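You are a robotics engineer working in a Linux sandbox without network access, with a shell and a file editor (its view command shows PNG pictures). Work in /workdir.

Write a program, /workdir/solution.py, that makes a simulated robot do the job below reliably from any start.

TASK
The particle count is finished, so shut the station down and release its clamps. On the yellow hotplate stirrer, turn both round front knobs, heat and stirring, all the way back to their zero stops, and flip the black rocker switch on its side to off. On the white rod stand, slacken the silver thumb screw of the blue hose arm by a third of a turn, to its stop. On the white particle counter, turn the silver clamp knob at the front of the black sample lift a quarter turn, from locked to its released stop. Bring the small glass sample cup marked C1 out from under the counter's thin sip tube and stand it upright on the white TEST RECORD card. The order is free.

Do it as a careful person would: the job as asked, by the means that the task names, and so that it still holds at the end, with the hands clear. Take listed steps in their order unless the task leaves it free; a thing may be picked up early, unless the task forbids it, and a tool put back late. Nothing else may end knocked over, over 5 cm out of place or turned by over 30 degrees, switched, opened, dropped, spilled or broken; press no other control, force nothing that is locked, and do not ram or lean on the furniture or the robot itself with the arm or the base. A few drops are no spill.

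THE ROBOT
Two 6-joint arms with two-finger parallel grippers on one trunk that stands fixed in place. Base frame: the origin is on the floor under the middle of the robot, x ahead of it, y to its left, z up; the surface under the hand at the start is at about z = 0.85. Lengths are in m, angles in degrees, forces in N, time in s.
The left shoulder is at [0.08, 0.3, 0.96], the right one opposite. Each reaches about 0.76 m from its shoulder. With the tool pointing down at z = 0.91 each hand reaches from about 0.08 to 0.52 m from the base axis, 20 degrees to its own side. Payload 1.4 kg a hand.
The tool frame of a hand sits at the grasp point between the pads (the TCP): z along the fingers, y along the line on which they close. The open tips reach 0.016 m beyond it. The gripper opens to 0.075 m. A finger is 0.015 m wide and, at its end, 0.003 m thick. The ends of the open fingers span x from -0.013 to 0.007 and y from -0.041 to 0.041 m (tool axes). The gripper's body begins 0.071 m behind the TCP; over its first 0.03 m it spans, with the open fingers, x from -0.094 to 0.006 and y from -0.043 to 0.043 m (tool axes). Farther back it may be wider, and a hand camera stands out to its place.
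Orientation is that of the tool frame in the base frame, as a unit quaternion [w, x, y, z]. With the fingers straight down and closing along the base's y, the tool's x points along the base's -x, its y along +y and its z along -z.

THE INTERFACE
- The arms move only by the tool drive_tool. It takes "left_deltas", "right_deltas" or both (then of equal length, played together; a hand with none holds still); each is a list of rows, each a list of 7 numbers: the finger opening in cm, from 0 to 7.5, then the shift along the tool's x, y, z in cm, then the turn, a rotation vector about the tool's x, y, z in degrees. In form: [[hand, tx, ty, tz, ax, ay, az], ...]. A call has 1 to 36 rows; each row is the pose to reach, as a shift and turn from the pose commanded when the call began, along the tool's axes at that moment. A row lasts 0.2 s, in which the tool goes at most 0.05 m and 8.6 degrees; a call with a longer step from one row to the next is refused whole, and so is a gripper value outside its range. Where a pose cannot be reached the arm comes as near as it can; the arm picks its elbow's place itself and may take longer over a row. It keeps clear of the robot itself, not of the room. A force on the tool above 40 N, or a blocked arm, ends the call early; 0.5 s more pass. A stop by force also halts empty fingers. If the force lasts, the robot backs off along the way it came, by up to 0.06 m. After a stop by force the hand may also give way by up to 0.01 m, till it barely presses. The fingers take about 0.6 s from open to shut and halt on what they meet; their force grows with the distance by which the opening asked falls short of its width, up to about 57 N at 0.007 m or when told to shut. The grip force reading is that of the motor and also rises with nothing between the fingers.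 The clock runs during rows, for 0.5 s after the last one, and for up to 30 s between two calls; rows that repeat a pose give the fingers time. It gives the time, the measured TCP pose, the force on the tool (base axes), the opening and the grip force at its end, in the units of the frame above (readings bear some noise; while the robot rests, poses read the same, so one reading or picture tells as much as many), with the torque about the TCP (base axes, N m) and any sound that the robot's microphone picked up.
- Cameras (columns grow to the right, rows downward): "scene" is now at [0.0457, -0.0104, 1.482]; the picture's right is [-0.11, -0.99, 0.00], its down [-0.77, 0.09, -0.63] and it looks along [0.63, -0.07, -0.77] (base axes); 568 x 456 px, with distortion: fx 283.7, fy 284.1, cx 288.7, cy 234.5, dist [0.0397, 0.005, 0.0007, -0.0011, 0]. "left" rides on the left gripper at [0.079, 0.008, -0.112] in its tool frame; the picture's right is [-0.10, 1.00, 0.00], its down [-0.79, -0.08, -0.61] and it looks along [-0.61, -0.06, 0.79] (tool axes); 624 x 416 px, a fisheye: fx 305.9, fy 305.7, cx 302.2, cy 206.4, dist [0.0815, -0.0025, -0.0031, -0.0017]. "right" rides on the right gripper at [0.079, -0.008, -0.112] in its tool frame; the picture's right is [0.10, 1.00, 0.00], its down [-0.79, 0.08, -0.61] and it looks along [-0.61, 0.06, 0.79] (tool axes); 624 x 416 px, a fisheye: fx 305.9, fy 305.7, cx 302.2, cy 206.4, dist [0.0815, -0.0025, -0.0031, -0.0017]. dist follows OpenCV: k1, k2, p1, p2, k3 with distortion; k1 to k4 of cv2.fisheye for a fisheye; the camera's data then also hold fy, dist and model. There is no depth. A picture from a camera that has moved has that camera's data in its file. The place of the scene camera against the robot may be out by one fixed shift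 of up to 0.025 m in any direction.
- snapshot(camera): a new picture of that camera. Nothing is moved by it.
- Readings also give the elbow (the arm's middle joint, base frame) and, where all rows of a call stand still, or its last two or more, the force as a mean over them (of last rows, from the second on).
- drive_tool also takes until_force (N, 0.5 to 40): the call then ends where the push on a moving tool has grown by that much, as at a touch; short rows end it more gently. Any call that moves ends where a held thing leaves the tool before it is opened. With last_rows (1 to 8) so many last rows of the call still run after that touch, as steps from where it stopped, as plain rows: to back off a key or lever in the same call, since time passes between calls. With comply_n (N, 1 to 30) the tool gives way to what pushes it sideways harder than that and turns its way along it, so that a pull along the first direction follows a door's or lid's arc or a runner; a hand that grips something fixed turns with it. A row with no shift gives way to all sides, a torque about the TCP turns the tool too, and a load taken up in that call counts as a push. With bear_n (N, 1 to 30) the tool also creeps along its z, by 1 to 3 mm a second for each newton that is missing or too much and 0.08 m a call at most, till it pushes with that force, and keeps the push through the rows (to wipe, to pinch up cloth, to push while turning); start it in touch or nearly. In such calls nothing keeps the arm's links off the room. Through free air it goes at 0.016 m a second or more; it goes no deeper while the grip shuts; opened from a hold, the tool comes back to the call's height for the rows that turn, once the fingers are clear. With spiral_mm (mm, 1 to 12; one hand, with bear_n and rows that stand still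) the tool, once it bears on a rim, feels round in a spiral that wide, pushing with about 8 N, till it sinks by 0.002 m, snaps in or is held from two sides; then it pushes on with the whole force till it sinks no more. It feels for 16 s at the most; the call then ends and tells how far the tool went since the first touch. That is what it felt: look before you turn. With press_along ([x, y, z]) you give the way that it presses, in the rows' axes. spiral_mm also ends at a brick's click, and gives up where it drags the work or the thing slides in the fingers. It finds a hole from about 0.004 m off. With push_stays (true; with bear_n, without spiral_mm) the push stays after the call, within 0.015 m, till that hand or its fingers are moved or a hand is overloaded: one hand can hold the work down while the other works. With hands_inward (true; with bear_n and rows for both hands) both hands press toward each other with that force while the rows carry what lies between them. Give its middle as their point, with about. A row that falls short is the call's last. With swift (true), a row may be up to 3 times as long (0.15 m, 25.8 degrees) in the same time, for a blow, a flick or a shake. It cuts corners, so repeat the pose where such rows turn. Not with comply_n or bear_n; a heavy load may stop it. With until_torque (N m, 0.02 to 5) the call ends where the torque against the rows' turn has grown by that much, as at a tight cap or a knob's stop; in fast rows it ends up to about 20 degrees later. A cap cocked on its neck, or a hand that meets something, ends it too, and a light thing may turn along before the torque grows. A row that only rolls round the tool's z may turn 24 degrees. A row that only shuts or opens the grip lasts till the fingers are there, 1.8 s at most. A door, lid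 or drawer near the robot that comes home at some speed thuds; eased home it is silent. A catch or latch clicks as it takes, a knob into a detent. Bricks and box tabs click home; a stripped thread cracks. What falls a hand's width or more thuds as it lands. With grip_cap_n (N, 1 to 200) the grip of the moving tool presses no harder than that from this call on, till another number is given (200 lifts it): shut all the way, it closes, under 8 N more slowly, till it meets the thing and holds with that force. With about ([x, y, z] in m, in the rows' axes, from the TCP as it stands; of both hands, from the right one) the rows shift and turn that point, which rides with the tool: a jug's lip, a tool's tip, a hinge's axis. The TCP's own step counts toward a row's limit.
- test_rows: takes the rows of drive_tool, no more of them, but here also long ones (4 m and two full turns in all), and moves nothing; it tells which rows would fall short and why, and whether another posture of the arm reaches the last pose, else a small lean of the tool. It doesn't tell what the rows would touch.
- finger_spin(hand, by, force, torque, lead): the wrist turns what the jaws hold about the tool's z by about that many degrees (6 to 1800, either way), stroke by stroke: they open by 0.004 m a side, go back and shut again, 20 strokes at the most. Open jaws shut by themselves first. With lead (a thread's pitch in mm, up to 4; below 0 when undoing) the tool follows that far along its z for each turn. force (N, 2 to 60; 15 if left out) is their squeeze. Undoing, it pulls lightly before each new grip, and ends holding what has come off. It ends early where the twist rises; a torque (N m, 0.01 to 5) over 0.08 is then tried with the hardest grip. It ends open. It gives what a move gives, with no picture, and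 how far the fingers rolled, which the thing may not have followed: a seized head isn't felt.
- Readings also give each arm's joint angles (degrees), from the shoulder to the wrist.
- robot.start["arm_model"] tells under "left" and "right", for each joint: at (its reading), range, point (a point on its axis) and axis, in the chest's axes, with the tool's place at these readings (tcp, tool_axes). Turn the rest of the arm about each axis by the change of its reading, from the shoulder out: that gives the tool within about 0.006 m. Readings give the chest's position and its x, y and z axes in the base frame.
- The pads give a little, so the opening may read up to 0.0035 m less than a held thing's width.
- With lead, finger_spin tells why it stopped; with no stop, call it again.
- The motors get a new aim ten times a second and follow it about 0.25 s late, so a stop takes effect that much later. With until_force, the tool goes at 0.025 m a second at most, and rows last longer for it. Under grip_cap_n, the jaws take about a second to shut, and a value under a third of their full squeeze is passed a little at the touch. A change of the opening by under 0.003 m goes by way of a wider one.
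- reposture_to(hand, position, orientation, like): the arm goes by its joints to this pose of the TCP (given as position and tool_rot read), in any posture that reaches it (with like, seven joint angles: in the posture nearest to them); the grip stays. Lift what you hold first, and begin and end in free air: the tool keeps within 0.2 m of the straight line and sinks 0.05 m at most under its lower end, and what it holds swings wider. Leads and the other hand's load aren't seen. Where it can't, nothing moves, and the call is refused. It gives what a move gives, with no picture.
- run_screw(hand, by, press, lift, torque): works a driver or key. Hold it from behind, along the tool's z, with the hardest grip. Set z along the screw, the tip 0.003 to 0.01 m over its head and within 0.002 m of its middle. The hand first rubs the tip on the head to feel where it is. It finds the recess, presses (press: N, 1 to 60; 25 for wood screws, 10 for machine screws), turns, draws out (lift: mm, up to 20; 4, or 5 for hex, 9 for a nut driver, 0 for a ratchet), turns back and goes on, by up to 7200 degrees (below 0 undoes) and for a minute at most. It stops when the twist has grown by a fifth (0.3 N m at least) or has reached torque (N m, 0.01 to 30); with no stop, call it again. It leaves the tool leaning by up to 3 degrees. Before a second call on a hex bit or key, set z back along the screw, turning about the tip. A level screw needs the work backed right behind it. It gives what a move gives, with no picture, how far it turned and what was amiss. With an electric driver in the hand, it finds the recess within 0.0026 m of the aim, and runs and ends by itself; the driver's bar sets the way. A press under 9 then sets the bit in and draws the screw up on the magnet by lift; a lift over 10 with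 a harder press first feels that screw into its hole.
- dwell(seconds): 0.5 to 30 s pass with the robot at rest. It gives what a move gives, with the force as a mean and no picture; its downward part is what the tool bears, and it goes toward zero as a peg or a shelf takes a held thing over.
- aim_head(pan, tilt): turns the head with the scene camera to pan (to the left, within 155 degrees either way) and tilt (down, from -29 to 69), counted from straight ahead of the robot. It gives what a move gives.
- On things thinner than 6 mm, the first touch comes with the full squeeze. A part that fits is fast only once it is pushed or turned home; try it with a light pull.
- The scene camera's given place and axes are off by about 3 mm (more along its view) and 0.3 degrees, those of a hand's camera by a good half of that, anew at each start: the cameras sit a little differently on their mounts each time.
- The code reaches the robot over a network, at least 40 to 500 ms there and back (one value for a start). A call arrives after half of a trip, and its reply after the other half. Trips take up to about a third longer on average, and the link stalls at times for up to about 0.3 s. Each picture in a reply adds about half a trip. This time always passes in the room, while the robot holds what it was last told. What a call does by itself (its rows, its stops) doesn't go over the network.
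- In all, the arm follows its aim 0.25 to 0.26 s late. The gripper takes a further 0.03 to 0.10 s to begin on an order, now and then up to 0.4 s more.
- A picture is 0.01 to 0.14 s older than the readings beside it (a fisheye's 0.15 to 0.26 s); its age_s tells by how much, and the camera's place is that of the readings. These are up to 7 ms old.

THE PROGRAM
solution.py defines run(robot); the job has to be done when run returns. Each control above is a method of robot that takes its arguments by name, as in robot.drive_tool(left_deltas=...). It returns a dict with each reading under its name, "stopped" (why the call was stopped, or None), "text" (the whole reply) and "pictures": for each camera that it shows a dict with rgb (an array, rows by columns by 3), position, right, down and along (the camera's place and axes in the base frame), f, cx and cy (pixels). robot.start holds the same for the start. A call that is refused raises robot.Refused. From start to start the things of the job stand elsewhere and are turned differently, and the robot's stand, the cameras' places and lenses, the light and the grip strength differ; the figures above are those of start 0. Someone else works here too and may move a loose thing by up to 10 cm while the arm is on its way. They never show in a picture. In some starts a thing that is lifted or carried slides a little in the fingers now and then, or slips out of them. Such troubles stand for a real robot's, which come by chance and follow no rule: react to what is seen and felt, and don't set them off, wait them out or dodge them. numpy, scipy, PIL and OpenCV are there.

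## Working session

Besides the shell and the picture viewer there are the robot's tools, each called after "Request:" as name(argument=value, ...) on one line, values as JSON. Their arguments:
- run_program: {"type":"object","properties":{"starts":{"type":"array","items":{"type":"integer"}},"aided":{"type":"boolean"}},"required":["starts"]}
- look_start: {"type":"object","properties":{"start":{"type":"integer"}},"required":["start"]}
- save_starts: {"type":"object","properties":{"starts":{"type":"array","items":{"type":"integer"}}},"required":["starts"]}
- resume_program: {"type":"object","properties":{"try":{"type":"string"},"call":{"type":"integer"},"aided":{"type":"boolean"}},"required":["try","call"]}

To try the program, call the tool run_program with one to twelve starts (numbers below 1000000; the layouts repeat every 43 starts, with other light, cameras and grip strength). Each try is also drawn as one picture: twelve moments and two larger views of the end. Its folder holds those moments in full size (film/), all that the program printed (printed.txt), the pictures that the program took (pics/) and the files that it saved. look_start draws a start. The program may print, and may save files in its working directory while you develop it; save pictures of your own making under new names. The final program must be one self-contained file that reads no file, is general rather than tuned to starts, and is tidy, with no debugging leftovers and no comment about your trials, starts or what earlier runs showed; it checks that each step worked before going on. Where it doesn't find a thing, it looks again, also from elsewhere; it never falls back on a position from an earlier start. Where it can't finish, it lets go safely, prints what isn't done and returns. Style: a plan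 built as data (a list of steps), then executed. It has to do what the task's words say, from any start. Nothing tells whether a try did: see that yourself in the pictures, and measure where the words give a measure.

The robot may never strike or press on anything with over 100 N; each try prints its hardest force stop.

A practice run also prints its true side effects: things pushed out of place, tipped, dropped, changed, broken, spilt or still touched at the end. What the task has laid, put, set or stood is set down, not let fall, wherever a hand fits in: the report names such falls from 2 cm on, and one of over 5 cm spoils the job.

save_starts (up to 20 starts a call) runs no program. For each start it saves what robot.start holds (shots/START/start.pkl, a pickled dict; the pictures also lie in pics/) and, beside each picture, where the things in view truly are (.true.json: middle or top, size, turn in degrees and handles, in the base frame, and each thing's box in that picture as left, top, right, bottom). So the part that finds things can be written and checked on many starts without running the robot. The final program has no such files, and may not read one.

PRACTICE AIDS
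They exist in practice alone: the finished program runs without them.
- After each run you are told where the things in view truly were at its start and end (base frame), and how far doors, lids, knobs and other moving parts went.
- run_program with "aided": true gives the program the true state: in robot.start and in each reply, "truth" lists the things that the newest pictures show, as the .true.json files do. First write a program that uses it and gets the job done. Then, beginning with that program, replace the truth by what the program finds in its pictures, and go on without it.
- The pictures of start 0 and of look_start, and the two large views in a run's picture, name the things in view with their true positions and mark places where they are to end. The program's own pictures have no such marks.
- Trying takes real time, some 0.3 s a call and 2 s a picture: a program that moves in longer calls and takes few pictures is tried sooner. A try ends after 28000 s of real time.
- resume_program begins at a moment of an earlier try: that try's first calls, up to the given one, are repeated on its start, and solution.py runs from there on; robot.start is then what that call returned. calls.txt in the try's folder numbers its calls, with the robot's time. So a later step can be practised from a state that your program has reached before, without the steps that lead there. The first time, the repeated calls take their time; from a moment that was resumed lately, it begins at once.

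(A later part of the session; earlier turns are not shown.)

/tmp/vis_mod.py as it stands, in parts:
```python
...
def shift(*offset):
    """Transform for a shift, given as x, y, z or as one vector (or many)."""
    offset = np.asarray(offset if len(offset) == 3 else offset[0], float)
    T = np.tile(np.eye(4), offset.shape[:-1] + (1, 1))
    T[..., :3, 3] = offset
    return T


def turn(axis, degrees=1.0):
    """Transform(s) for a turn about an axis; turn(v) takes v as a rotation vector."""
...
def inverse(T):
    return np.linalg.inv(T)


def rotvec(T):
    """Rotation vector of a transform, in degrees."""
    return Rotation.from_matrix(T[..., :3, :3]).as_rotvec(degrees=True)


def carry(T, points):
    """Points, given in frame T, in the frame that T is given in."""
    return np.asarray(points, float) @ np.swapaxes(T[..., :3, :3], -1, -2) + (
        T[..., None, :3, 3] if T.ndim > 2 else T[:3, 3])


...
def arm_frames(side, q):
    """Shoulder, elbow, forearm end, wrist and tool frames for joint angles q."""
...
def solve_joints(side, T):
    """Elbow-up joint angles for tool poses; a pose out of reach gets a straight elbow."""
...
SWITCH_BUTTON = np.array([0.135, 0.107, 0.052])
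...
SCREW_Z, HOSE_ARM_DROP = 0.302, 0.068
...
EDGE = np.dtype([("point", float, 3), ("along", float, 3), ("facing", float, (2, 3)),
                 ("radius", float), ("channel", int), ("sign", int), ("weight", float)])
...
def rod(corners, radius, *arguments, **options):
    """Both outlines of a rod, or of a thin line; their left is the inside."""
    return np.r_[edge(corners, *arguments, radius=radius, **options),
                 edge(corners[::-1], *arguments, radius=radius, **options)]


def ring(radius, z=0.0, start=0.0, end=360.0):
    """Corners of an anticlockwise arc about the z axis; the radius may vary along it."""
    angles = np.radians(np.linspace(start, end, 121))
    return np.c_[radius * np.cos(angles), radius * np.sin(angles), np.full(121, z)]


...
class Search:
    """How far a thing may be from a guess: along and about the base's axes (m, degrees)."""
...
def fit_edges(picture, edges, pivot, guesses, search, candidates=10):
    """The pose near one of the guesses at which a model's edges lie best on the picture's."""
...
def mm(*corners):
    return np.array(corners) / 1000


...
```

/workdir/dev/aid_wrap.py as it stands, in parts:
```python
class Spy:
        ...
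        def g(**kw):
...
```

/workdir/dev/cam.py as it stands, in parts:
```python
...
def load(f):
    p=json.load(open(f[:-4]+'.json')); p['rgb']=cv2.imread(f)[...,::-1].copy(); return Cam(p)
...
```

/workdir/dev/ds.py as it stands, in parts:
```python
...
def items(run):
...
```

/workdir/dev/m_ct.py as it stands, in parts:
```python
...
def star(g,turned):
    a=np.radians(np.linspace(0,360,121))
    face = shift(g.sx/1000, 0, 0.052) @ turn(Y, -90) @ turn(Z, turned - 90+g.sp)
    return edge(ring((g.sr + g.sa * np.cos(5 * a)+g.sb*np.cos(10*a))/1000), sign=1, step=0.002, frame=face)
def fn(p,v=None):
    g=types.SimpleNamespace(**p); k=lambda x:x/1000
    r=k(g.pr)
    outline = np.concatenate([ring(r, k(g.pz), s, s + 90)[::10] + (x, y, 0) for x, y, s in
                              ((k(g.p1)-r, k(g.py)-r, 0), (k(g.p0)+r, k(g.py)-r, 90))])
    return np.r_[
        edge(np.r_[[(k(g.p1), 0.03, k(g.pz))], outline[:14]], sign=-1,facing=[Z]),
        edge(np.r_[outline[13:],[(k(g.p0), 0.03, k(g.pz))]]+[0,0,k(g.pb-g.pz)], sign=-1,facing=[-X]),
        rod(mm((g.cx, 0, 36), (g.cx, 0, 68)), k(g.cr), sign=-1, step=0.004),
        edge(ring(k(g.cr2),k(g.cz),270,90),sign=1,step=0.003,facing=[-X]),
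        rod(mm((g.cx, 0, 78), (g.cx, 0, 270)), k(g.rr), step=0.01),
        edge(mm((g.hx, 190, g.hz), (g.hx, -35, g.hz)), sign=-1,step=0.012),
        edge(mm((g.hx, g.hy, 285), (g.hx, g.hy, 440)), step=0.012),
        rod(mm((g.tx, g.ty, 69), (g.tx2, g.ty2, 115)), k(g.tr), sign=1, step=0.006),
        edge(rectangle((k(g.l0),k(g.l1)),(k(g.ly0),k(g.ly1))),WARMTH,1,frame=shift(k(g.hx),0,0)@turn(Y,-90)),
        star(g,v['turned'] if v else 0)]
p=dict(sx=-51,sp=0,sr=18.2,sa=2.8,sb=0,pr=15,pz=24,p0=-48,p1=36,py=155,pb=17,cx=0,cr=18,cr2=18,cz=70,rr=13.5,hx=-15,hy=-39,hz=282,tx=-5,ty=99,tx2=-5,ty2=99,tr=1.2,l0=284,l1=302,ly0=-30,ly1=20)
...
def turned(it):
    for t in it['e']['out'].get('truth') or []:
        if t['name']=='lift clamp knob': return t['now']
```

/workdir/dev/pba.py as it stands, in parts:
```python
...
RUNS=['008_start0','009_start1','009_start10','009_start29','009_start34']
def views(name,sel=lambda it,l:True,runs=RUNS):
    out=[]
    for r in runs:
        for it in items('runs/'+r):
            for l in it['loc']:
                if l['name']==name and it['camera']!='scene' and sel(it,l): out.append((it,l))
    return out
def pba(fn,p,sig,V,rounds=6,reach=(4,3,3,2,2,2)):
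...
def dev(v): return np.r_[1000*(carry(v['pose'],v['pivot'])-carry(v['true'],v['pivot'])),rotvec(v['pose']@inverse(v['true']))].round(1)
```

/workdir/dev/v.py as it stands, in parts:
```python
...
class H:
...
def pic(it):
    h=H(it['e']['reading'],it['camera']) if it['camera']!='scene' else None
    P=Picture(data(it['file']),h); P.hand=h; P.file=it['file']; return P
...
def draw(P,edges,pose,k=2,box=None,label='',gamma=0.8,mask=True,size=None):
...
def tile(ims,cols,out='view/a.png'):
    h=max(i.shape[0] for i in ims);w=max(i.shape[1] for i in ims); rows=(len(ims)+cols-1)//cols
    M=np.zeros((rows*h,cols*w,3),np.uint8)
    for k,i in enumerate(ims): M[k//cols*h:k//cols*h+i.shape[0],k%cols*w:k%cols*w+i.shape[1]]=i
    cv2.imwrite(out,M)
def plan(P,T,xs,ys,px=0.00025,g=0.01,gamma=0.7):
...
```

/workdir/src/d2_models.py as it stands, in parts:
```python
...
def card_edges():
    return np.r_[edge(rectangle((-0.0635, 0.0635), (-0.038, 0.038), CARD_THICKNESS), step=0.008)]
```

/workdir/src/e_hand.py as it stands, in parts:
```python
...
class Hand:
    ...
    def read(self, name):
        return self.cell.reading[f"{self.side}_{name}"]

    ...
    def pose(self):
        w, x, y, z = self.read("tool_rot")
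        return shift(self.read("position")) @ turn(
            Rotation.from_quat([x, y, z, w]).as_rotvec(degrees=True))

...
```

View /workdir/view/a.png

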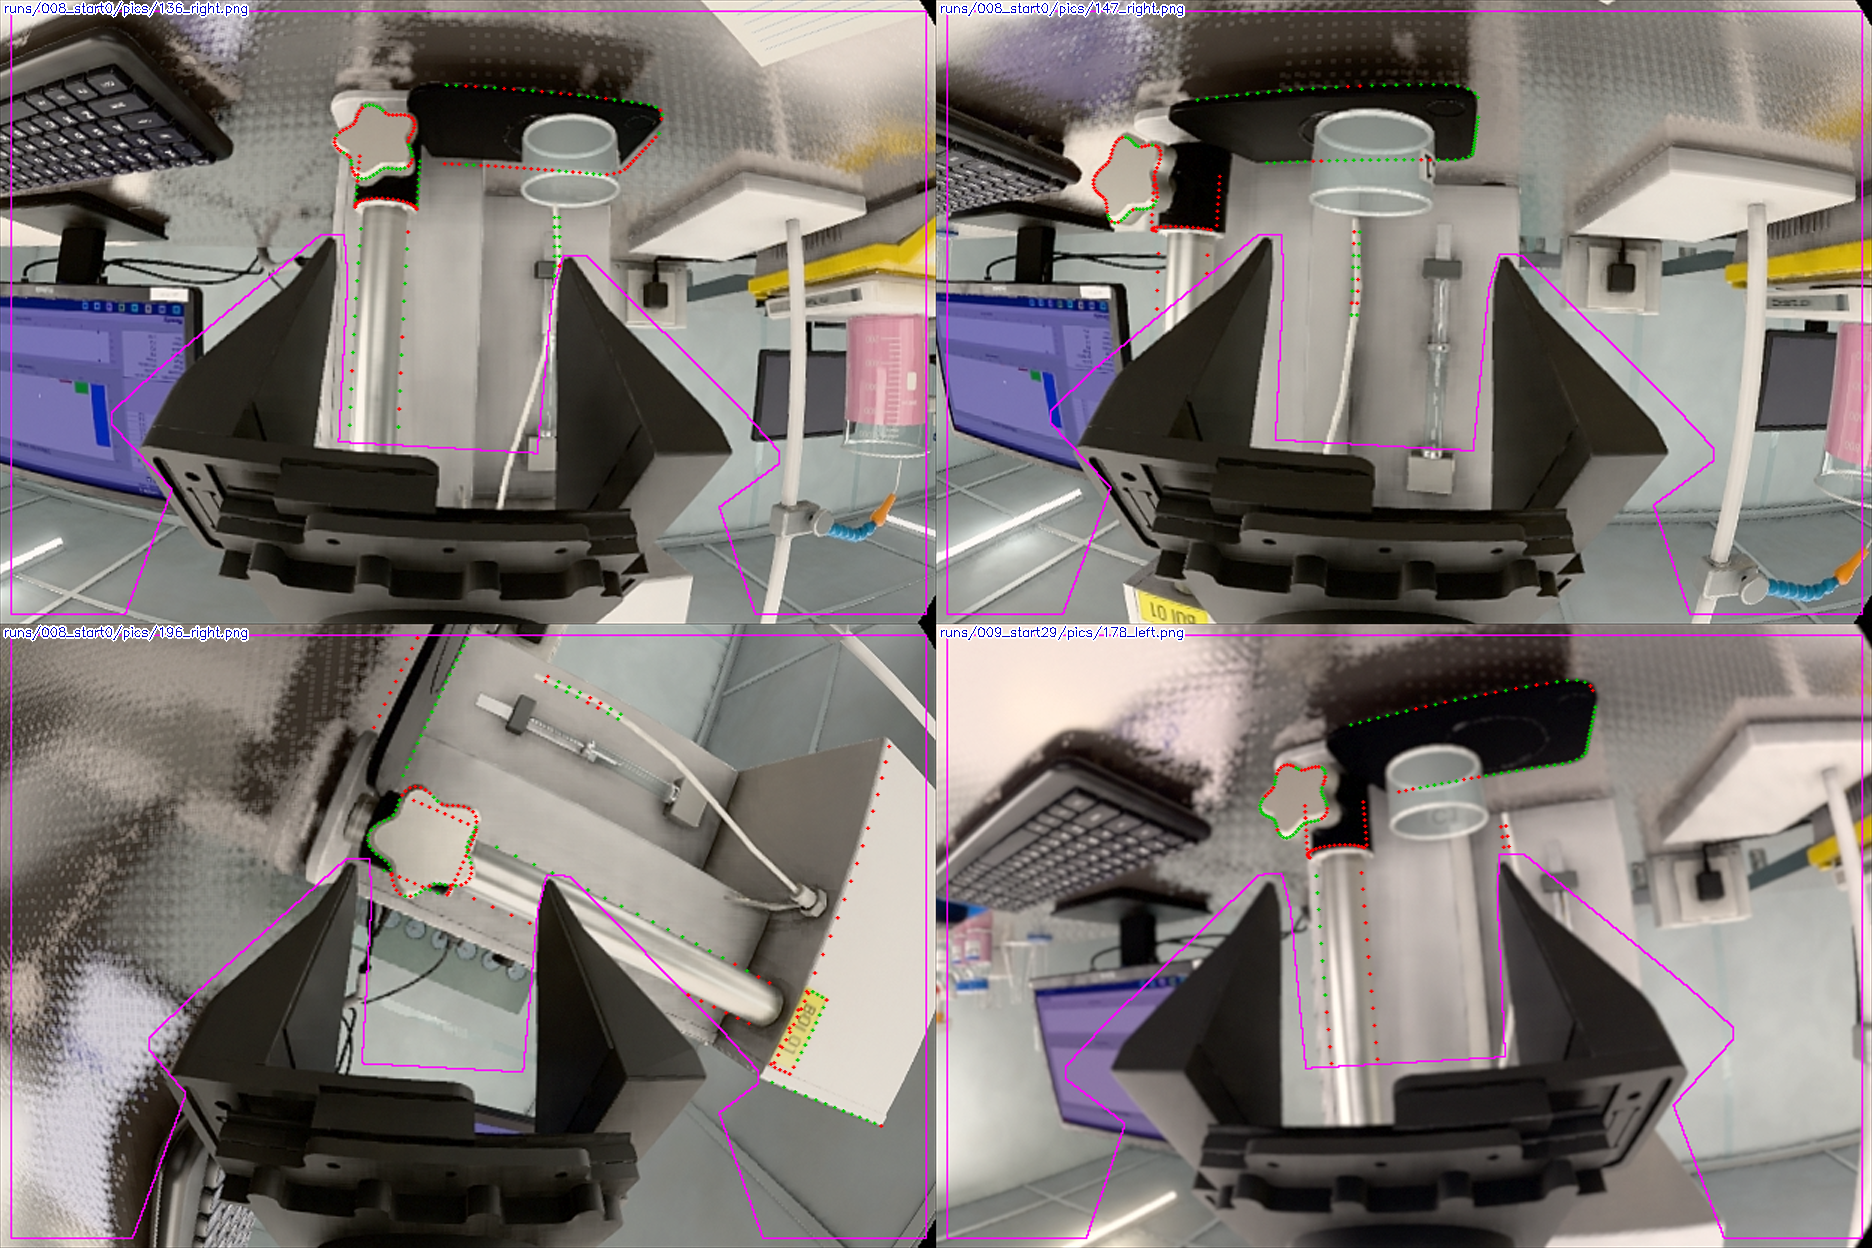

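```bash
cd /workdir && python - <<'E'
p='dev/m_ct.py'; s=open(p).read()
s=s.replace("sign=1, step=0.002, frame=face","sign=0, step=0.002, frame=face").replace("270,90),sign=1","250,110),sign=-1").replace("g.hz)), sign=-1","g.hz)), sign=1")
s=s.replace("        star(g,v['turned'] if v else 0)]","        star(g,v['turned'] if v else 0),cup(g,v['cup']) if v and v.get('cup') is not None else np.zeros(0,EDGE)]")
s=s.replace("def fn(","""def cup(g,T):
    k=lambda x:x/1000
    return np.r_[rod(ring(k(g.ur), k(g.uz)), k(g.uw), sign=1,frame=T),
                 rod(ring(k(g.vr), k(g.vz)), k(g.vw), sign=1,frame=T),
                 rod(mm((0, 0, 4), (0, 0, 33)), k(g.wr), step=0.003,frame=T)]
def fn(""").replace("p=dict(","p=dict(ur=27.8,uz=35.5,uw=0.8,vr=27,vz=2,vw=1,wr=28.2,")
s=s.replace("rod(mm((g.cx, 0, 78), (g.cx, 0, 270))","rod(mm((g.rx, g.ry, 78), (g.rx, g.ry, 270))").replace("rod(mm((g.cx, 0, 36), (g.cx, 0, 68))","rod(mm((g.cx, g.ry, 36), (g.cx, g.ry, 68))").replace("cx=0,","cx=0,rx=0,ry=0,").replace("facing=[-X]),\n        rod(mm((g.rx","facing=[-X],frame=shift(k(g.cx),k(g.ry),0)),\n        rod(mm((g.rx").replace("l0=284","l0=282").replace("ly0=-30","ly0=-33")
open(p,'w').write(s)
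E
cat > dev/f8.py <<'E'
from m_ct import *
V=[]
for r in RUNS:
    last=0;C=None
    for it in items('runs/'+r):
        t=turned(it); last=last if t is None else t
        for l in it['loc']:
            if l['name']=='counter': C=l['true']
        if not any(l['name'] in('counter','cup') for l in it['loc']): continue
        c=[t for t in it['e']['out']['truth'] if t['name']=='sample cup']; cT=None
        if c and c[0]['foot_top_z'][0]>0.87 and c[0]['tilt']<2: cT=shift(carry(inverse(C),[*c[0]['centre'][:2],c[0]['foot_top_z'][0]]))
        P=pic(it); P.pivot=piv; V.append(dict(P=P,pivot=piv,true=C,turned=last,cup=cT))
print(len(V))
for r in range(2):
    for v in V: v['pose']=fit_edges(v['P'],fn(p,v),piv,v['true'],Search((0.04,)*3,(7,)*3)).pose; del v['P'].nearby_edges
    p=pba(fn,p,{**{k:4 for k in p if k[0] in 'hlpct'},'sx':0.5,'pz':0.5,'uz':0.5,'sp':3},V,7,(6,5,4,3,3,2,2))
for v in V: print(v['P'].file[5:],'%.2f'%v['share'],dev(v),v['turned'])
pickle.dump((p,[(v['P'].file,v['pose']) for v in V]),open('dev/ct.pkl','wb'))
ims=[]
for v in V[1::5]:
    P=v['P']; P.pivot=np.array([-0.03,0.04,0.05]); ims.append(draw(P,fn(p,v),v['pose'],box=150,size=620,label=P.file[8:]))
tile(ims[:9],3)
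E
time python dev/f8.py
```

```text
46
0 share 0.507
1 share 0.586
2 share 0.609
3 share 0.621
4 share 0.630
5 share 0.639
6 share 0.644
ur=27.4(0.0), uz=35.1(0.1), uw=1.1(0.0), vr=26.4(0.1), vz=1.8(0.1), vw=1.5(0.0), wr=28.3(0.1), sx=-51.5(0.2), sp=0.2(0.2), sr=17.7(0.1), sa=2.7(0.1), sb=0.0(0.1), pr=12.8(0.5), pz=23.4(0.2), p0=-49.1(0.3), p1=34.2(0.5), py=153.3(0.1), pb=19.0(0.2), cx=6.0(0.3), rx=2.2(0.6), ry=0.8(0.1), cr=18.5(0.1), cr2=17.8(0.3), cz=70.3(0.1), rr=12.9(0.1), hx=-14.2(1.8), hy=-39.2(0.5), hz=280.7(1.8), tx=-7.5(0.5), ty=99.2(0.1), tx2=-7.1(0.6), ty2=101.5(0.2), tr=1.3(0.1), l0=281.1(1.8), l1=303.7(2.0), ly0=-27.2(0.5), ly1=21.4(0.5)
0 share 0.660
1 share 0.669
2 share 0.673
3 share 0.677
4 share 0.679
5 share 0.682
6 share 0.683
ur=27.2(0.0), uz=35.5(0.1), uw=1.1(0.0), vr=26.3(0.1), vz=2.1(0.1), vw=1.5(0.0), wr=28.4(0.1), sx=-51.6(0.2), sp=-0.1(0.2), sr=17.2(0.0), sa=2.7(0.0), sb=0.0(0.0), pr=12.8(0.5), pz=23.5(0.2), p0=-49.4(0.2), p1=34.4(0.5), py=153.5(0.1), pb=19.6(0.1), cx=7.2(0.3), rx=5.8(0.5), ry=0.4(0.1), cr=18.6(0.1), cr2=17.9(0.3), cz=70.4(0.1), rr=13.1(0.1), hx=-15.7(1.3), hy=-40.4(0.4), hz=282.4(1.5), tx=-7.3(0.4), ty=99.0(0.1), tx2=-7.5(0.6), ty2=101.9(0.2), tr=1.3(0.1), l0=282.8(1.5), l1=305.8(1.7), ly0=-28.2(0.5), ly1=20.7(0.4)
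008_start0/pics/136_right.png 0.76 [  1.2   2.4 -12.2  -1.3   2.5   1.7] 0.0
008_start0/pics/140_right.png 0.76 [ 1.6 -1.9 -8.7 -1.5  2.5  2. ] 0.0
008_start0/pics/147_right.png 0.74 [ 5.2 -4.3 -8.3 -2.   2.8  1.3] 0.0
008_start0/pics/151_right.png 0.71 [ 6.7 -2.3 -7.3 -2.   2.7  1.5] 0.0
008_start0/pics/190_right.png 0.77 [  0.3  -0.1 -11.4  -1.3   2.4   1.4] -0.0
008_start0/pics/193_right.png 0.64 [  6.2   2.1 -12.6  -1.1   1.    0.8] -0.0
008_start0/pics/196_right.png 0.60 [  7.5   1.7 -12.6  -1.3   1.1   0.7] -0.0
008_start0/pics/214_right.png 0.78 [  0.   -0.  -11.4  -1.4   2.4   1.3] 90.0
009_start1/pics/114_right.png 0.72 [17.  14.2 -1.2  1.8  0.3  0. ] 0.0
009_start1/pics/117_right.png 0.72 [15.6 15.8 -2.3  1.9  0.5  0.2] 0.0
009_start1/pics/124_right.png 0.68 [12.1  9.5 -7.4  1.9  0.9  0.3] 0.0
009_start1/pics/127_right.png 0.72 [13.3  7.4 -5.4  1.9  0.7  0.9] -0.0
009_start1/pics/140_right.png 0.72 [14.4 13.3 -1.1  1.7  0.2  0. ] -0.0
009_start1/pics/143_right.png 0.50 [14.6  9.9  5.6  1.3 -0.4 -0. ] -0.0
009_start1/pics/146_right.png 0.47 [15.3  9.9  4.6  2.2  0.6  0.5] -0.0
009_start10/pics/195_right.png 0.74 [ 2.4 -3.4  7.2 -1.9 -1.7  0.9] 0.0
009_start10/pics/198_right.png 0.74 [ 7.1 -1.5  6.8 -1.3 -1.8  1.5] 0.0
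009_start10/pics/205_right.png 0.77 [ 3.4 -1.8  7.6 -1.2 -1.4  1.1] 0.0
009_start10/pics/209_right.png 0.71 [ 2.  -2.8  6.7 -1.3 -1.5  0.8] 0.0
009_start10/pics/249_right.png 0.74 [ 2.9 -0.6  7.  -1.9 -1.7  1.1] -0.0
009_start10/pics/253_right.png 0.61 [-6.9 -1.7  1.8 -3.3 -2.4  0.2] -0.0
009_start10/pics/256_right.png 0.57 [-5.4  0.5  2.  -3.1 -2.7  0.2] -0.0
009_start10/pics/275_right.png 0.75 [ 1.8 -3.7  7.4 -2.  -1.7  0.6] 89.7
009_start29/pics/178_left.png 0.68 [ 0.1 -6.5  0.3 -0.5  0.4 -1.7] 0.0
009_start29/pics/181_left.png 0.71 [ 1.9 -3.7  1.9 -0.5  0.3 -1.6] 0.0
009_start29/pics/188_left.png 0.63 [-0.2 -5.7  2.4 -0.  -0.  -2. ] 0.0
009_start29/pics/192_left.png 0.59 [ 1.1 -3.3  2.5  0.  -0.2 -1.9] 0.0
009_start29/pics/229_left.png 0.69 [-0.7 -6.3  0.4 -0.5  0.5 -1.8] 2.1
009_start29/pics/232_left.png 0.67 [ 0.4 -2.4 -1.  -0.8  0.7 -1.4] 2.1
009_start29/pics/239_left.png 0.65 [-3.3 -7.5  2.4 -0.4 -0.2 -2. ] 2.1
009_start29/pics/243_left.png 0.62 [-2.  -5.8  1.9 -0.3 -0.3 -1.7] 2.1
009_start29/pics/277_left.png 0.68 [ 0.2 -6.5  0.  -0.5  0.6 -1.8] 2.1
009_start29/pics/282_right.png 0.65 [-14.   -1.   17.    4.4  -1.1   0.4] 2.1
009_start29/pics/287_right.png 0.62 [-12.9  -3.3  14.2   4.4  -0.7  -0. ] 16.8
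009_start34/pics/181_right.png 0.73 [ 0.8 -1.8 -0.1  1.9  0.2 -3.6] 0.0
009_start34/pics/184_right.png 0.73 [-0.1  0.8 -1.3  2.1  0.  -3.1] 0.0
009_start34/pics/191_right.png 0.59 [ 0.  -3.5 -1.5  2.4 -1.6 -3.1] 0.0
009_start34/pics/195_right.png 0.57 [ 0.  -3.2 -1.9  2.4 -1.8 -3. ] 0.0
009_start34/pics/227_right.png 0.73 [-0.3 -1.8  0.2  2.   0.1 -3.8] -0.0
009_start34/pics/230_right.png 0.70 [-3.1  0.3 -2.6  1.6  0.2 -3.8] -0.0
009_start34/pics/237_right.png 0.73 [-2.4 -2.5 -2.4  2.1 -0.7 -3.8] -0.0
009_start34/pics/240_right.png 0.67 [-1.1 -0.4 -2.6  2.1 -0.8 -3.4] -0.0
009_start34/pics/279_right.png 0.73 [ 0.  -2.8  0.2  1.8  0.2 -3.8] -0.0
009_start34/pics/282_right.png 0.66 [ 2.3 -6.4  1.7  2.7  2.1 -1.2] -0.0
009_start34/pics/285_right.png 0.59 [ 3.6 -3.3  1.7  2.6  2.2 -1.1] -0.0
009_start34/pics/303_right.png 0.75 [-0.6 -2.4 -0.4  1.9  0.2 -3.9] 89.9
real	4m5.212s
user	4m47.777s
sys	0m4.697s
```

View /workdir/view/a.png

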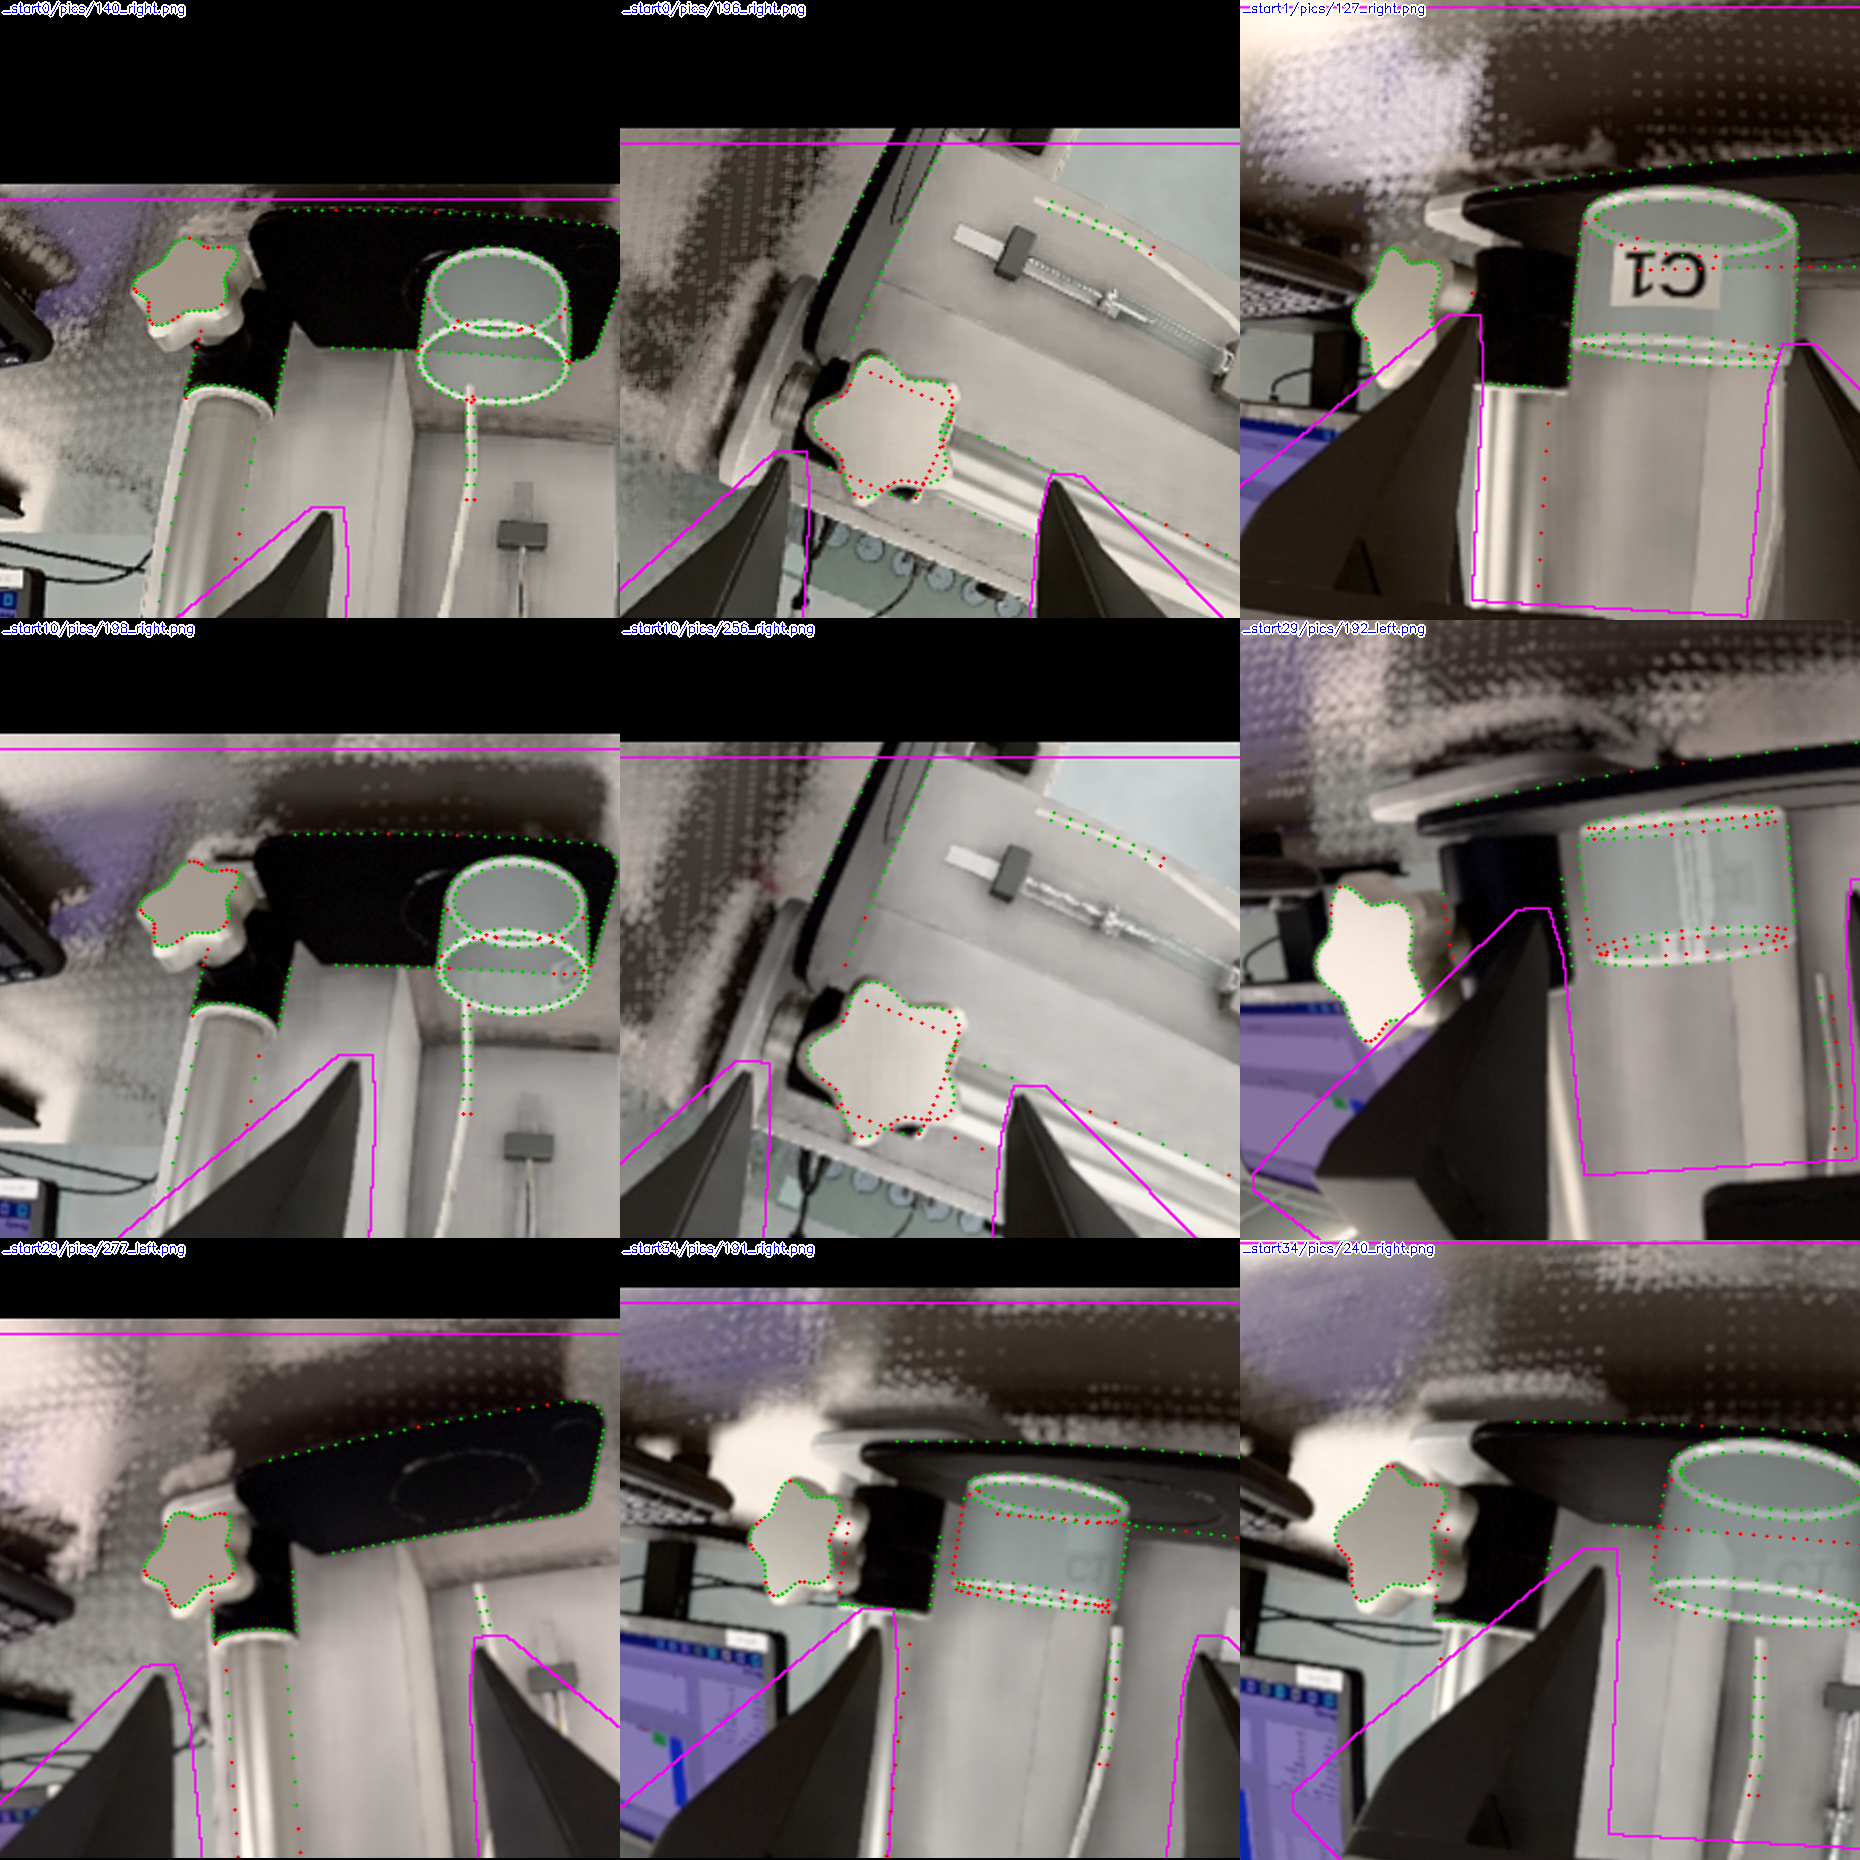

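```bash
cd /workdir && cat > dev/f9.py <<'E'
from pba import *
from scipy.optimize import least_squares
poses={}
for n,k,piv in (('hp','hotplate',[0.02,0,0.05]),('st','stand',[-0.015,0,SCREW_Z]),('ct','counter',[-0.044,0,0.052])):
    for f,T in pickle.load(open(f'dev/{n}.pkl','rb'))[1]: poses[f]=(k,T,np.array(piv))
for r in RUNS:
    tr={};D={'left':[],'right':[]}
    for it in items('runs/'+r):
        for l in it['loc']: tr[l['name']]=l['true']
        if it['file'] in poses and not any(x in it['file'] for x in ('10/pics/095','10/pics/101')):
            k,T,piv=poses[it['file']]; h=H(it['e']['reading'],it['camera'])
            if 'switch_off' in it['e']['where'][-3]: piv=SWITCH_BUTTON
            D[h.side].append((it['file'][-13:],k,T,tr[k],piv,h.pose,solve_joints(h.side,h.pose)))
    for side,L in D.items():
        if len(L)<5: continue
        def res(x):
            o=[]
            for f,k,T,true,piv,R,q in L:
                A=arm_frames(side,q)[-1]@inverse(shift(x[6:9]/1000)@arm_frames(side,q+x[:6])[-1]@shift(x[9:12]/1000))@true
                o.append(np.r_[1000*(carry(T,piv)-carry(A,piv)),rotvec(T@inverse(A))])
            return np.array(o)
        s=least_squares(lambda x:np.r_[(res(x)/[2,2,2,.6,.6,.6]).ravel(),x[:6]/2.5,x[6:9]/3,x[9:]/1.5],np.zeros(12),loss='soft_l1')
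        print(r,side,len(L),'dq',s.x[:6].round(1),'base',s.x[6:9].round(1),'tool',s.x[9:].round(1),'rms',np.sqrt((res(s.x)**2).mean(0)).round(1),'raw',np.sqrt((res(0*s.x)**2).mean(0)).round(1))
        if (r,side) in (('008_start0','left'),('009_start1','right')):
            for l,e in zip(L,res(s.x)): print('   ',l[0],l[1][:5],l[-1].round(0),e.round(1))
E
python dev/f9.py
```

```text
008_start0 left 12 dq [-0.5  0.2  0.1 -2.2 -1.8  2.7] base [-7.8 -3.1  2.6] tool [-1.4  0.5 -0.1] rms [1.  1.2 1.2 0.6 0.7 0.5] raw [5.8 3.4 7.9 2.3 2.4 1.6]
    /010_left.png hotpl [-19.  39.  51.  67.  -8. -20.] [-0.5 -0.3  0.1  0.1  0.1  0.1]
    /014_left.png hotpl [-22.  27.  76.  54. -11.  47.] [-0.4  0.6 -0.3  0.5  0.2  0.2]
    /048_left.png hotpl [-19.  40.  47.  70.  -9. -21.] [-0.4 -0.5  0.3  0.1  0.2 -0. ]
    /052_left.png hotpl [-19.  41.  47.  70.  -9. -20.] [-0.4 -0.6  0.   0.1  0.2 -0.1]
    /060_left.png hotpl [-30.  40.  64.  52. -15.  45.] [ 1.5  2.3 -1.1 -0.2 -0.6 -0.1]
    /088_left.png hotpl [-20.  39.  48.  69. -10. -21.] [-0.1  1.9  0.   0.   0.3  0.3]
    /092_left.png hotpl [14. 42. 76. 17. 52. 13.] [ 1.5  0.   1.2 -0.4 -0.1 -0.6]
    /097_left.png hotpl [11. 51. 65. 15. 51.  9.] [ 0.6 -0.1  1.4  1.6 -0.2 -0.6]
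    /106_left.png hotpl [14. 44. 75. 16. 52. 13.] [ 2.3 -0.4  1.6 -0.5 -0.2 -0.4]
    /113_left.png stand [-41.  24.  64.  19. -40. -11.] [-0.8 -0.7 -1.5 -0.3 -0.4  1.1]
    /116_left.png stand [-44.  28.  74. -14. -44.  30.] [-0.9 -1.7 -2.7 -0.9 -2.3  0.7]
    /122_left.png stand [-40.  40.  58.  -8. -40.  30.] [ 0.   2.1 -0.9 -0.   0.7  0.1]
008_start0 right 8 dq [-0.2 -1.2  0.8 -1.9 -0.   2.3] base [-5.3 -0.4  0.7] tool [-0.   0.2 -1.3] rms [1.  1.2 0.4 0.3 0.1 0.3] raw [ 4.6  2.2 10.7  1.5  2.3  1.4]
009_start1 right 17 dq [ 0.2  0.4  0.5 -3.3  0.7  0.4] base [-14.8  -0.8   5.9] tool [-0.8  0.2 -0.5] rms [1.7 1.8 4.7 0.5 0.6 0.8] raw [11.7  9.8 10.5  1.6  1.9  0.8]
    010_right.png hotpl [-24.  44.  40.  72.   7.  17.] [-1.3  1.4 -2.  -0.3  0.8 -1. ]
    014_right.png hotpl [-22.  27.  75.  52.   9.  88.] [ 0.4  1.8 -2.5  0.4 -0.2 -0.1]
    042_right.png hotpl [-24.  44.  41.  71.   7.  16.] [-1.9 -0.7 -1.6 -0.2  0.7 -1.3]
    046_right.png hotpl [-33.  21.  84.  49.   4.  83.] [ 0.  -0.7 -1.2  0.   0.2 -1. ]
    073_right.png hotpl [-24.  43.  42.  71.   8.  17.] [-2.2 -1.2 -2.  -0.3  0.7 -1.3]
    077_right.png hotpl [-6. 57. 49. 21. 45. 28.] [ 0.8 -2.9 -4.2  0.1 -0.2 -1.3]
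    084_right.png hotpl [-9. 65. 39. 20. 42. 25.] [ 3.5  0.7 -2.5  0.1 -0.4  0.2]
    094_right.png stand [-39.   1.  91.  12.   6.   0.] [ 0.1  3.2 -3.   1.   0.9  0.5]
    097_right.png stand [-47.   1. 110. -21.  -2.  30.] [ 1.5  2.7 -2.8  0.6  0.6  1. ]
    101_right.png stand [-47.  12.  98. -20.  -2.  30.] [ 3.8  3.5 -1.9 -0.9 -0.3  1.1]
    114_right.png count [-90.  36.  65.  44. -31. -35.] [ 1.3 -0.4  6.4 -0.4  0.7 -0.4]
    117_right.png count [-84.  38.  53.  57. -23. -33.] [ 1.3 -0.6  5.8 -0.4  0.7 -0.3]
    124_right.png count [-75.  21. 100.   7.   0.  -0.] [-1.1 -0.9  5.3 -0.4  0.4 -0.3]
    127_right.png count [-75.  32.  92.   5.  -0.   0.] [ 0.3 -1.4  5.4 -0.5  0.2  0.3]
    140_right.png count [-90.  37.  63.  45. -30. -35.] [-1.2 -1.5  6.4 -0.5  0.6 -0.5]
    143_right.png count [-103.   52.   57.   36.  -61.  -32.] [-2.3 -0.4  8.3 -0.6  0.5 -0.4]
    146_right.png count [-98.  56.  54.  28. -59. -24.] [-0.3  0.5  8.2  0.2  1.2  0.1]
009_start10 left 8 dq [ 0.5  1.2 -0.8  5.3  1.2  1.3] base [13.5  0.6  1.8] tool [-0.8  0.5  1.1] rms [1.7 2.2 0.6 0.2 0.3 0.5] raw [ 9.3  8.2 24.4  1.6  5.6  1.4]
009_start10 right 16 dq [-0.1  0.6 -1.   2.3 -0.1  1.7] base [ 3.2  0.9 -0.2] tool [-1.2  0.4  0.8] rms [1.4 1.4 1.1 0.4 0.6 0.7] raw [5.7 3.2 8.2 1.6 1.7 1.1]
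009_start29 left 27 dq [-0.3  0.4 -0.2  0.5 -1.3 -1.5] base [0.7 0.3 1.1] tool [ 1.3  1.6 -2.4] rms [1.2 1.8 1.  0.4 0.5 0.5] raw [2.2 4.2 3.1 0.9 0.8 1.5]
009_start34 left 7 dq [ 0.2 -0.3  1.   0.4  0.4 -3.8] base [1.9 0.9 0.7] tool [ 1.  -0.5 -0.1] rms [1.3 1.4 0.9 0.7 0.4 0.7] raw [3.1 3.2 6.1 2.6 2.3 2.3]
009_start34 right 23 dq [-0.2  0.2 -0.   0.1 -0.8 -4.1] base [-0.7  2.4  3.4] tool [2.8 1.2 0.8] rms [1.3 1.2 1.  0.5 0.9 0.6] raw [2.3 3.5 2.5 3.2 1.2 2.5]
```

```bash
cd /workdir && python - <<'E'
s=open('dev/f9.py').read()
s=s[:s.index("        def res(x):")]+'''        def res(x):
            o=[]
            for f,k,T,true,piv,R,q in L:
                J=turn(Z,q[0])[:3,:3]
                A=arm_frames(side,q)[-1]@inverse(shift(x[6:9]/1000+J@x[15:18]/1000)@arm_frames(side,q+x[:6])[-1]@shift(x[9:12]/1000)@turn(x[12:15]))@true
                o.append(np.r_[1000*(carry(T,piv)-carry(A,piv)),rotvec(T@inverse(A))])
            return np.array(o)
        for name,sg in dict(tool=np.r_[[2.5]*6,[.01]*3,[5]*3,[3]*3,[.01]*3],rad=np.r_[[2.5]*6,[.01]*3,[1.5]*3,[.01]*3,[8]*3],all=np.r_[[2.5]*6,[5]*3,[3]*3,[3]*3,[5]*3]).items():
            s=least_squares(lambda x:np.r_[(res(x*sg)/[2,2,2,.6,.6,.6]).ravel(),x],np.zeros(18),loss='soft_l1'); x=s.x*sg
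            print(r[4:],side[0],name,'c%.0f'%s.cost,'dq',x[:6].round(1),'b',x[6:9].round(0),'t',x[9:12].round(0),x[12:15].round(1),'rad',x[15:].round(0),'rms',np.sqrt((res(x)**2).mean(0)).round(1))
'''
open('dev/f10.py','w').write(s)
E
python dev/f10.py
```

```text
start0 l tool c24 dq [-0.8 -0.7  1.5 -2.3 -1.5  1.1] b [-0. -0.  0.] t [-1.  1. -3.] [-0.5 -0.4  1.3] rad [-0. -0.  0.] rms [1.3 1.4 2.8 0.6 0.8 0.4]
start0 l rad c23 dq [-0.6  1.6 -0.8 -2.5 -1.7  2.6] b [-0. -0.  0.] t [-1. -0. -2.] [-0. -0.  0.] rad [-10.  -2.   7.] rms [1.1 2.1 1.6 0.6 0.7 0.5]
start0 l all c17 dq [-0.4  0.7 -0.1 -2.3 -1.9  1.8] b [-9. -5.  3.] t [-2.  2.  0.] [ 0.2 -0.3  0.9] rad [-1.  0.  3.] rms [0.7 1.2 0.9 0.6 0.7 0.4]
start0 r tool c4 dq [-0.2 -1.5  1.2 -1.9  0.1  1.1] b [-0. -0.  0.] t [ 1.  1. -5.] [-0.3 -0.2  1.2] rad [ 0. -0.  0.] rms [1.  1.2 0.5 0.2 0.1 0.2]
start0 r rad c7 dq [-0.4 -1.4  1.1 -2.  -0.2  2.2] b [-0. -0.  0.] t [ 0.  0. -3.] [-0. -0.  0.] rad [-2.  1.  0.] rms [1.  1.5 0.4 0.3 0.1 0.3]
start0 r all c4 dq [ 0.  -0.8  0.9 -2.2  0.3  1.3] b [-6. -1.  2.] t [ 0.  1. -2.] [-0.3 -0.3  1. ] rad [0. 1. 2.] rms [0.7 1.1 0.4 0.2 0.1 0.2]
start1 r tool c68 dq [-0.1  0.6 -0.4 -2.   1.4 -0.4] b [-0.  0. -0.] t [ 0. -8. -8.] [-1.3 -0.6  0.6] rad [-0. -0. -0.] rms [2.2 3.1 5.9 0.7 0.4 0.7]
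start1 r rad c75 dq [ 0.4  2.3 -2.9 -1.8  0.8  0.5] b [-0. -0.  0.] t [-1. -8. -7.] [-0. -0.  0.] rad [-9. -7.  0.] rms [1.9 3.3 5.2 0.5 0.6 0.8]
start1 r all c48 dq [ 0.1  1.3  0.1 -3.4  1.3 -0.1] b [-14.  -0.   5.] t [-1. -1. -1.] [-1.  -0.4  0.4] rad [-2.  1.  5.] rms [1.7 1.4 3.9 0.5 0.5 0.8]
start10 l tool c22 dq [ 0.8  4.4 -5.7  6.4  1.   0.9] b [ 0. -0.  0.] t [-6.  2. -0.] [0.5 0.4 0.7] rad [0. 0. 0.] rms [3.  3.9 1.8 0.4 0.4 0.4]
start10 l rad c16 dq [ 0.6  1.9 -1.4  5.3  1.2  1.3] b [0. 0. 0.] t [-1.  1.  1.] [ 0. -0. -0.] rad [11.  5.  5.] rms [1.6 3.8 0.6 0.2 0.3 0.5]
start10 l all c12 dq [ 0.4  1.  -0.2  5.1  1.   0.9] b [14.  0.  3.] t [-0.  1.  3.] [ 0.2 -0.2  0.3] rad [-1.  1.  3.] rms [1.4 2.  0.6 0.2 0.2 0.5]
start10 r tool c27 dq [-0.1  1.  -1.7  2.7 -0.1  0.9] b [0. 0. 0.] t [-1.  2.  3.] [-0.1 -0.2  0.8] rad [0. 0. 0.] rms [1.4 1.7 1.2 0.4 0.6 0.8]
start10 r rad c27 dq [-0.4  1.  -1.3  2.2 -0.3  1.6] b [0. 0. 0.] t [-1.  0.  2.] [-0. -0.  0.] rad [1. 4. 2.] rms [1.4 1.7 1.  0.4 0.6 0.7]
start10 r all c25 dq [-0.2  0.6 -0.8  2.3 -0.2  1. ] b [ 3. -0.  1.] t [-1.  1.  1.] [-0.1 -0.2  0.7] rad [0. 2. 1.] rms [1.4 1.5 1.  0.4 0.6 0.8]
start29 l tool c27 dq [-0.3  0.6 -0.9  1.1 -1.2 -0.5] b [0. 0. 0.] t [ 1.  1. -3.] [-0.2 -0.6 -1.1] rad [-0.  0.  0.] rms [1.1 1.8 1.  0.3 0.4 0.4]
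start29 l rad c34 dq [-0.2  0.7 -0.5  0.4 -1.2 -1.5] b [0. 0. 0.] t [ 1.  2. -2.] [-0. -0. -0.] rad [-1. -0.  2.] rms [1.1 1.8 1.1 0.4 0.5 0.5]
start29 l all c25 dq [-0.3  0.9 -0.3  0.5 -1.2 -0.3] b [ 2. -0.  2.] t [ 2.  1. -3.] [-0.3 -0.7 -1.3] rad [-1.  0.  2.] rms [1.1 1.5 0.9 0.3 0.4 0.4]
start34 l tool c10 dq [ 0.3 -0.3  0.8  0.3  0.2 -1.8] b [ 0. -0.  0.] t [ 2. -2.  1.] [ 0.2  0.6 -1.9] rad [0. 0. 0.] rms [1.1 1.2 0.7 0.6 0.5 0.6]
start34 l rad c11 dq [-0.1 -0.3  0.9  0.6  0.3 -4. ] b [0. 0. 0.] t [ 1. -0.  0.] [ 0.  0. -0.] rad [2. 4. 1.] rms [1.3 1.3 1.1 0.7 0.3 0.7]
start34 l all c10 dq [ 0.  -0.5  1.2  0.2  0.2 -2.3] b [1. 1. 0.] t [ 2. -1.  1.] [ 0.1  0.5 -1.6] rad [1. 1. 0.] rms [1.1 1.2 0.9 0.6 0.4 0.6]
start34 r tool c37 dq [-0.   0.2 -0.8  1.  -0.6 -1.5] b [-0.  0.  0.] t [4. 0. 0.] [-0.2 -0.4 -2.6] rad [-0. -0.  0.] rms [1.7 1.3 1.1 0.5 0.8 0.5]
start34 r rad c38 dq [-0.   0.7 -0.1 -0.2 -0.7 -4. ] b [-0.  0.  0.] t [3. 2. 0.] [-0. -0. -0.] rad [-2.  0.  7.] rms [1.4 1.2 0.8 0.5 0.9 0.6]
start34 r all c32 dq [ 0.1  0.8 -0.2  0.  -0.4 -1.6] b [-1.  1.  4.] t [ 4. -0.  1.] [-0.3 -0.5 -2.4] rad [-1. -1.  4.] rms [1.1 1.3 1.  0.4 0.8 0.5]
```

```bash
cd /workdir && cat > dev/f11.py <<'E'
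from pba import *
ims=[]; E=card_edges(); piv=np.zeros(3)
for it,l in views('card'):
    P=pic(it); P.pivot=piv
    c=[t for t in it['e']['out']['truth'] if t['name']=='test record card']
    f=fit_edges(P,E,piv,l['true'],Search((0.04,)*3,(7,)*3)); v=dict(pose=f.pose,pivot=piv,true=l['true'])
    print(it['file'],'%.2f'%f.share,dev(v),c[0]['yaw'] if c else None)
    ims.append(plan(P,f.pose@shift(0,0,0.002),(-0.075,0.075),(-0.05,0.05),gamma=2))
tile(ims[:9],3)
E
python dev/f11.py
```

```text
runs/008_start0/pics/143_right.png 0.24 [ -9.1 -12.7  -1.5  -0.2  -0.2   1.9] 148.0
runs/008_start0/pics/186_right.png 0.23 [23.1 -3.  -3.6 -0.1 -0.2  2.2] 148.0
runs/009_start1/pics/120_right.png 0.88 [ 8.2 17.9  1.2  2.2  1.2  0.1] -62.0
runs/009_start10/pics/201_right.png 0.87 [-1.1  6.2  4.4  0.6 -0.4  1.5] -44.0
runs/009_start10/pics/245_left.png 0.68 [  6.8 -14.9  12.6  -2.7  -3.3   1.1] -44.0
runs/009_start29/pics/184_left.png 0.58 [-4.  -3.8  6.4  0.4  0.3 -0.1] 89.0
runs/009_start29/pics/235_left.png 0.58 [-4.2 -4.1  6.3  0.3  0.2 -0.2] 89.0
runs/009_start29/pics/274_left.png 0.55 [-6.7 -7.2 13.8  0.9  0.1 -0.6] 89.0
runs/009_start34/pics/187_right.png 0.44 [-0.9 -0.9 -0.4  0.6  0.3 -3.3] -175.0
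runs/009_start34/pics/233_right.png 0.44 [-1.1 -1.8  0.3  0.5  0.2 -3.4] -175.0
runs/009_start34/pics/276_right.png 0.51 [-1.5 -1.6 -0.7  0.4  0.3 -3.5] -175.0
```

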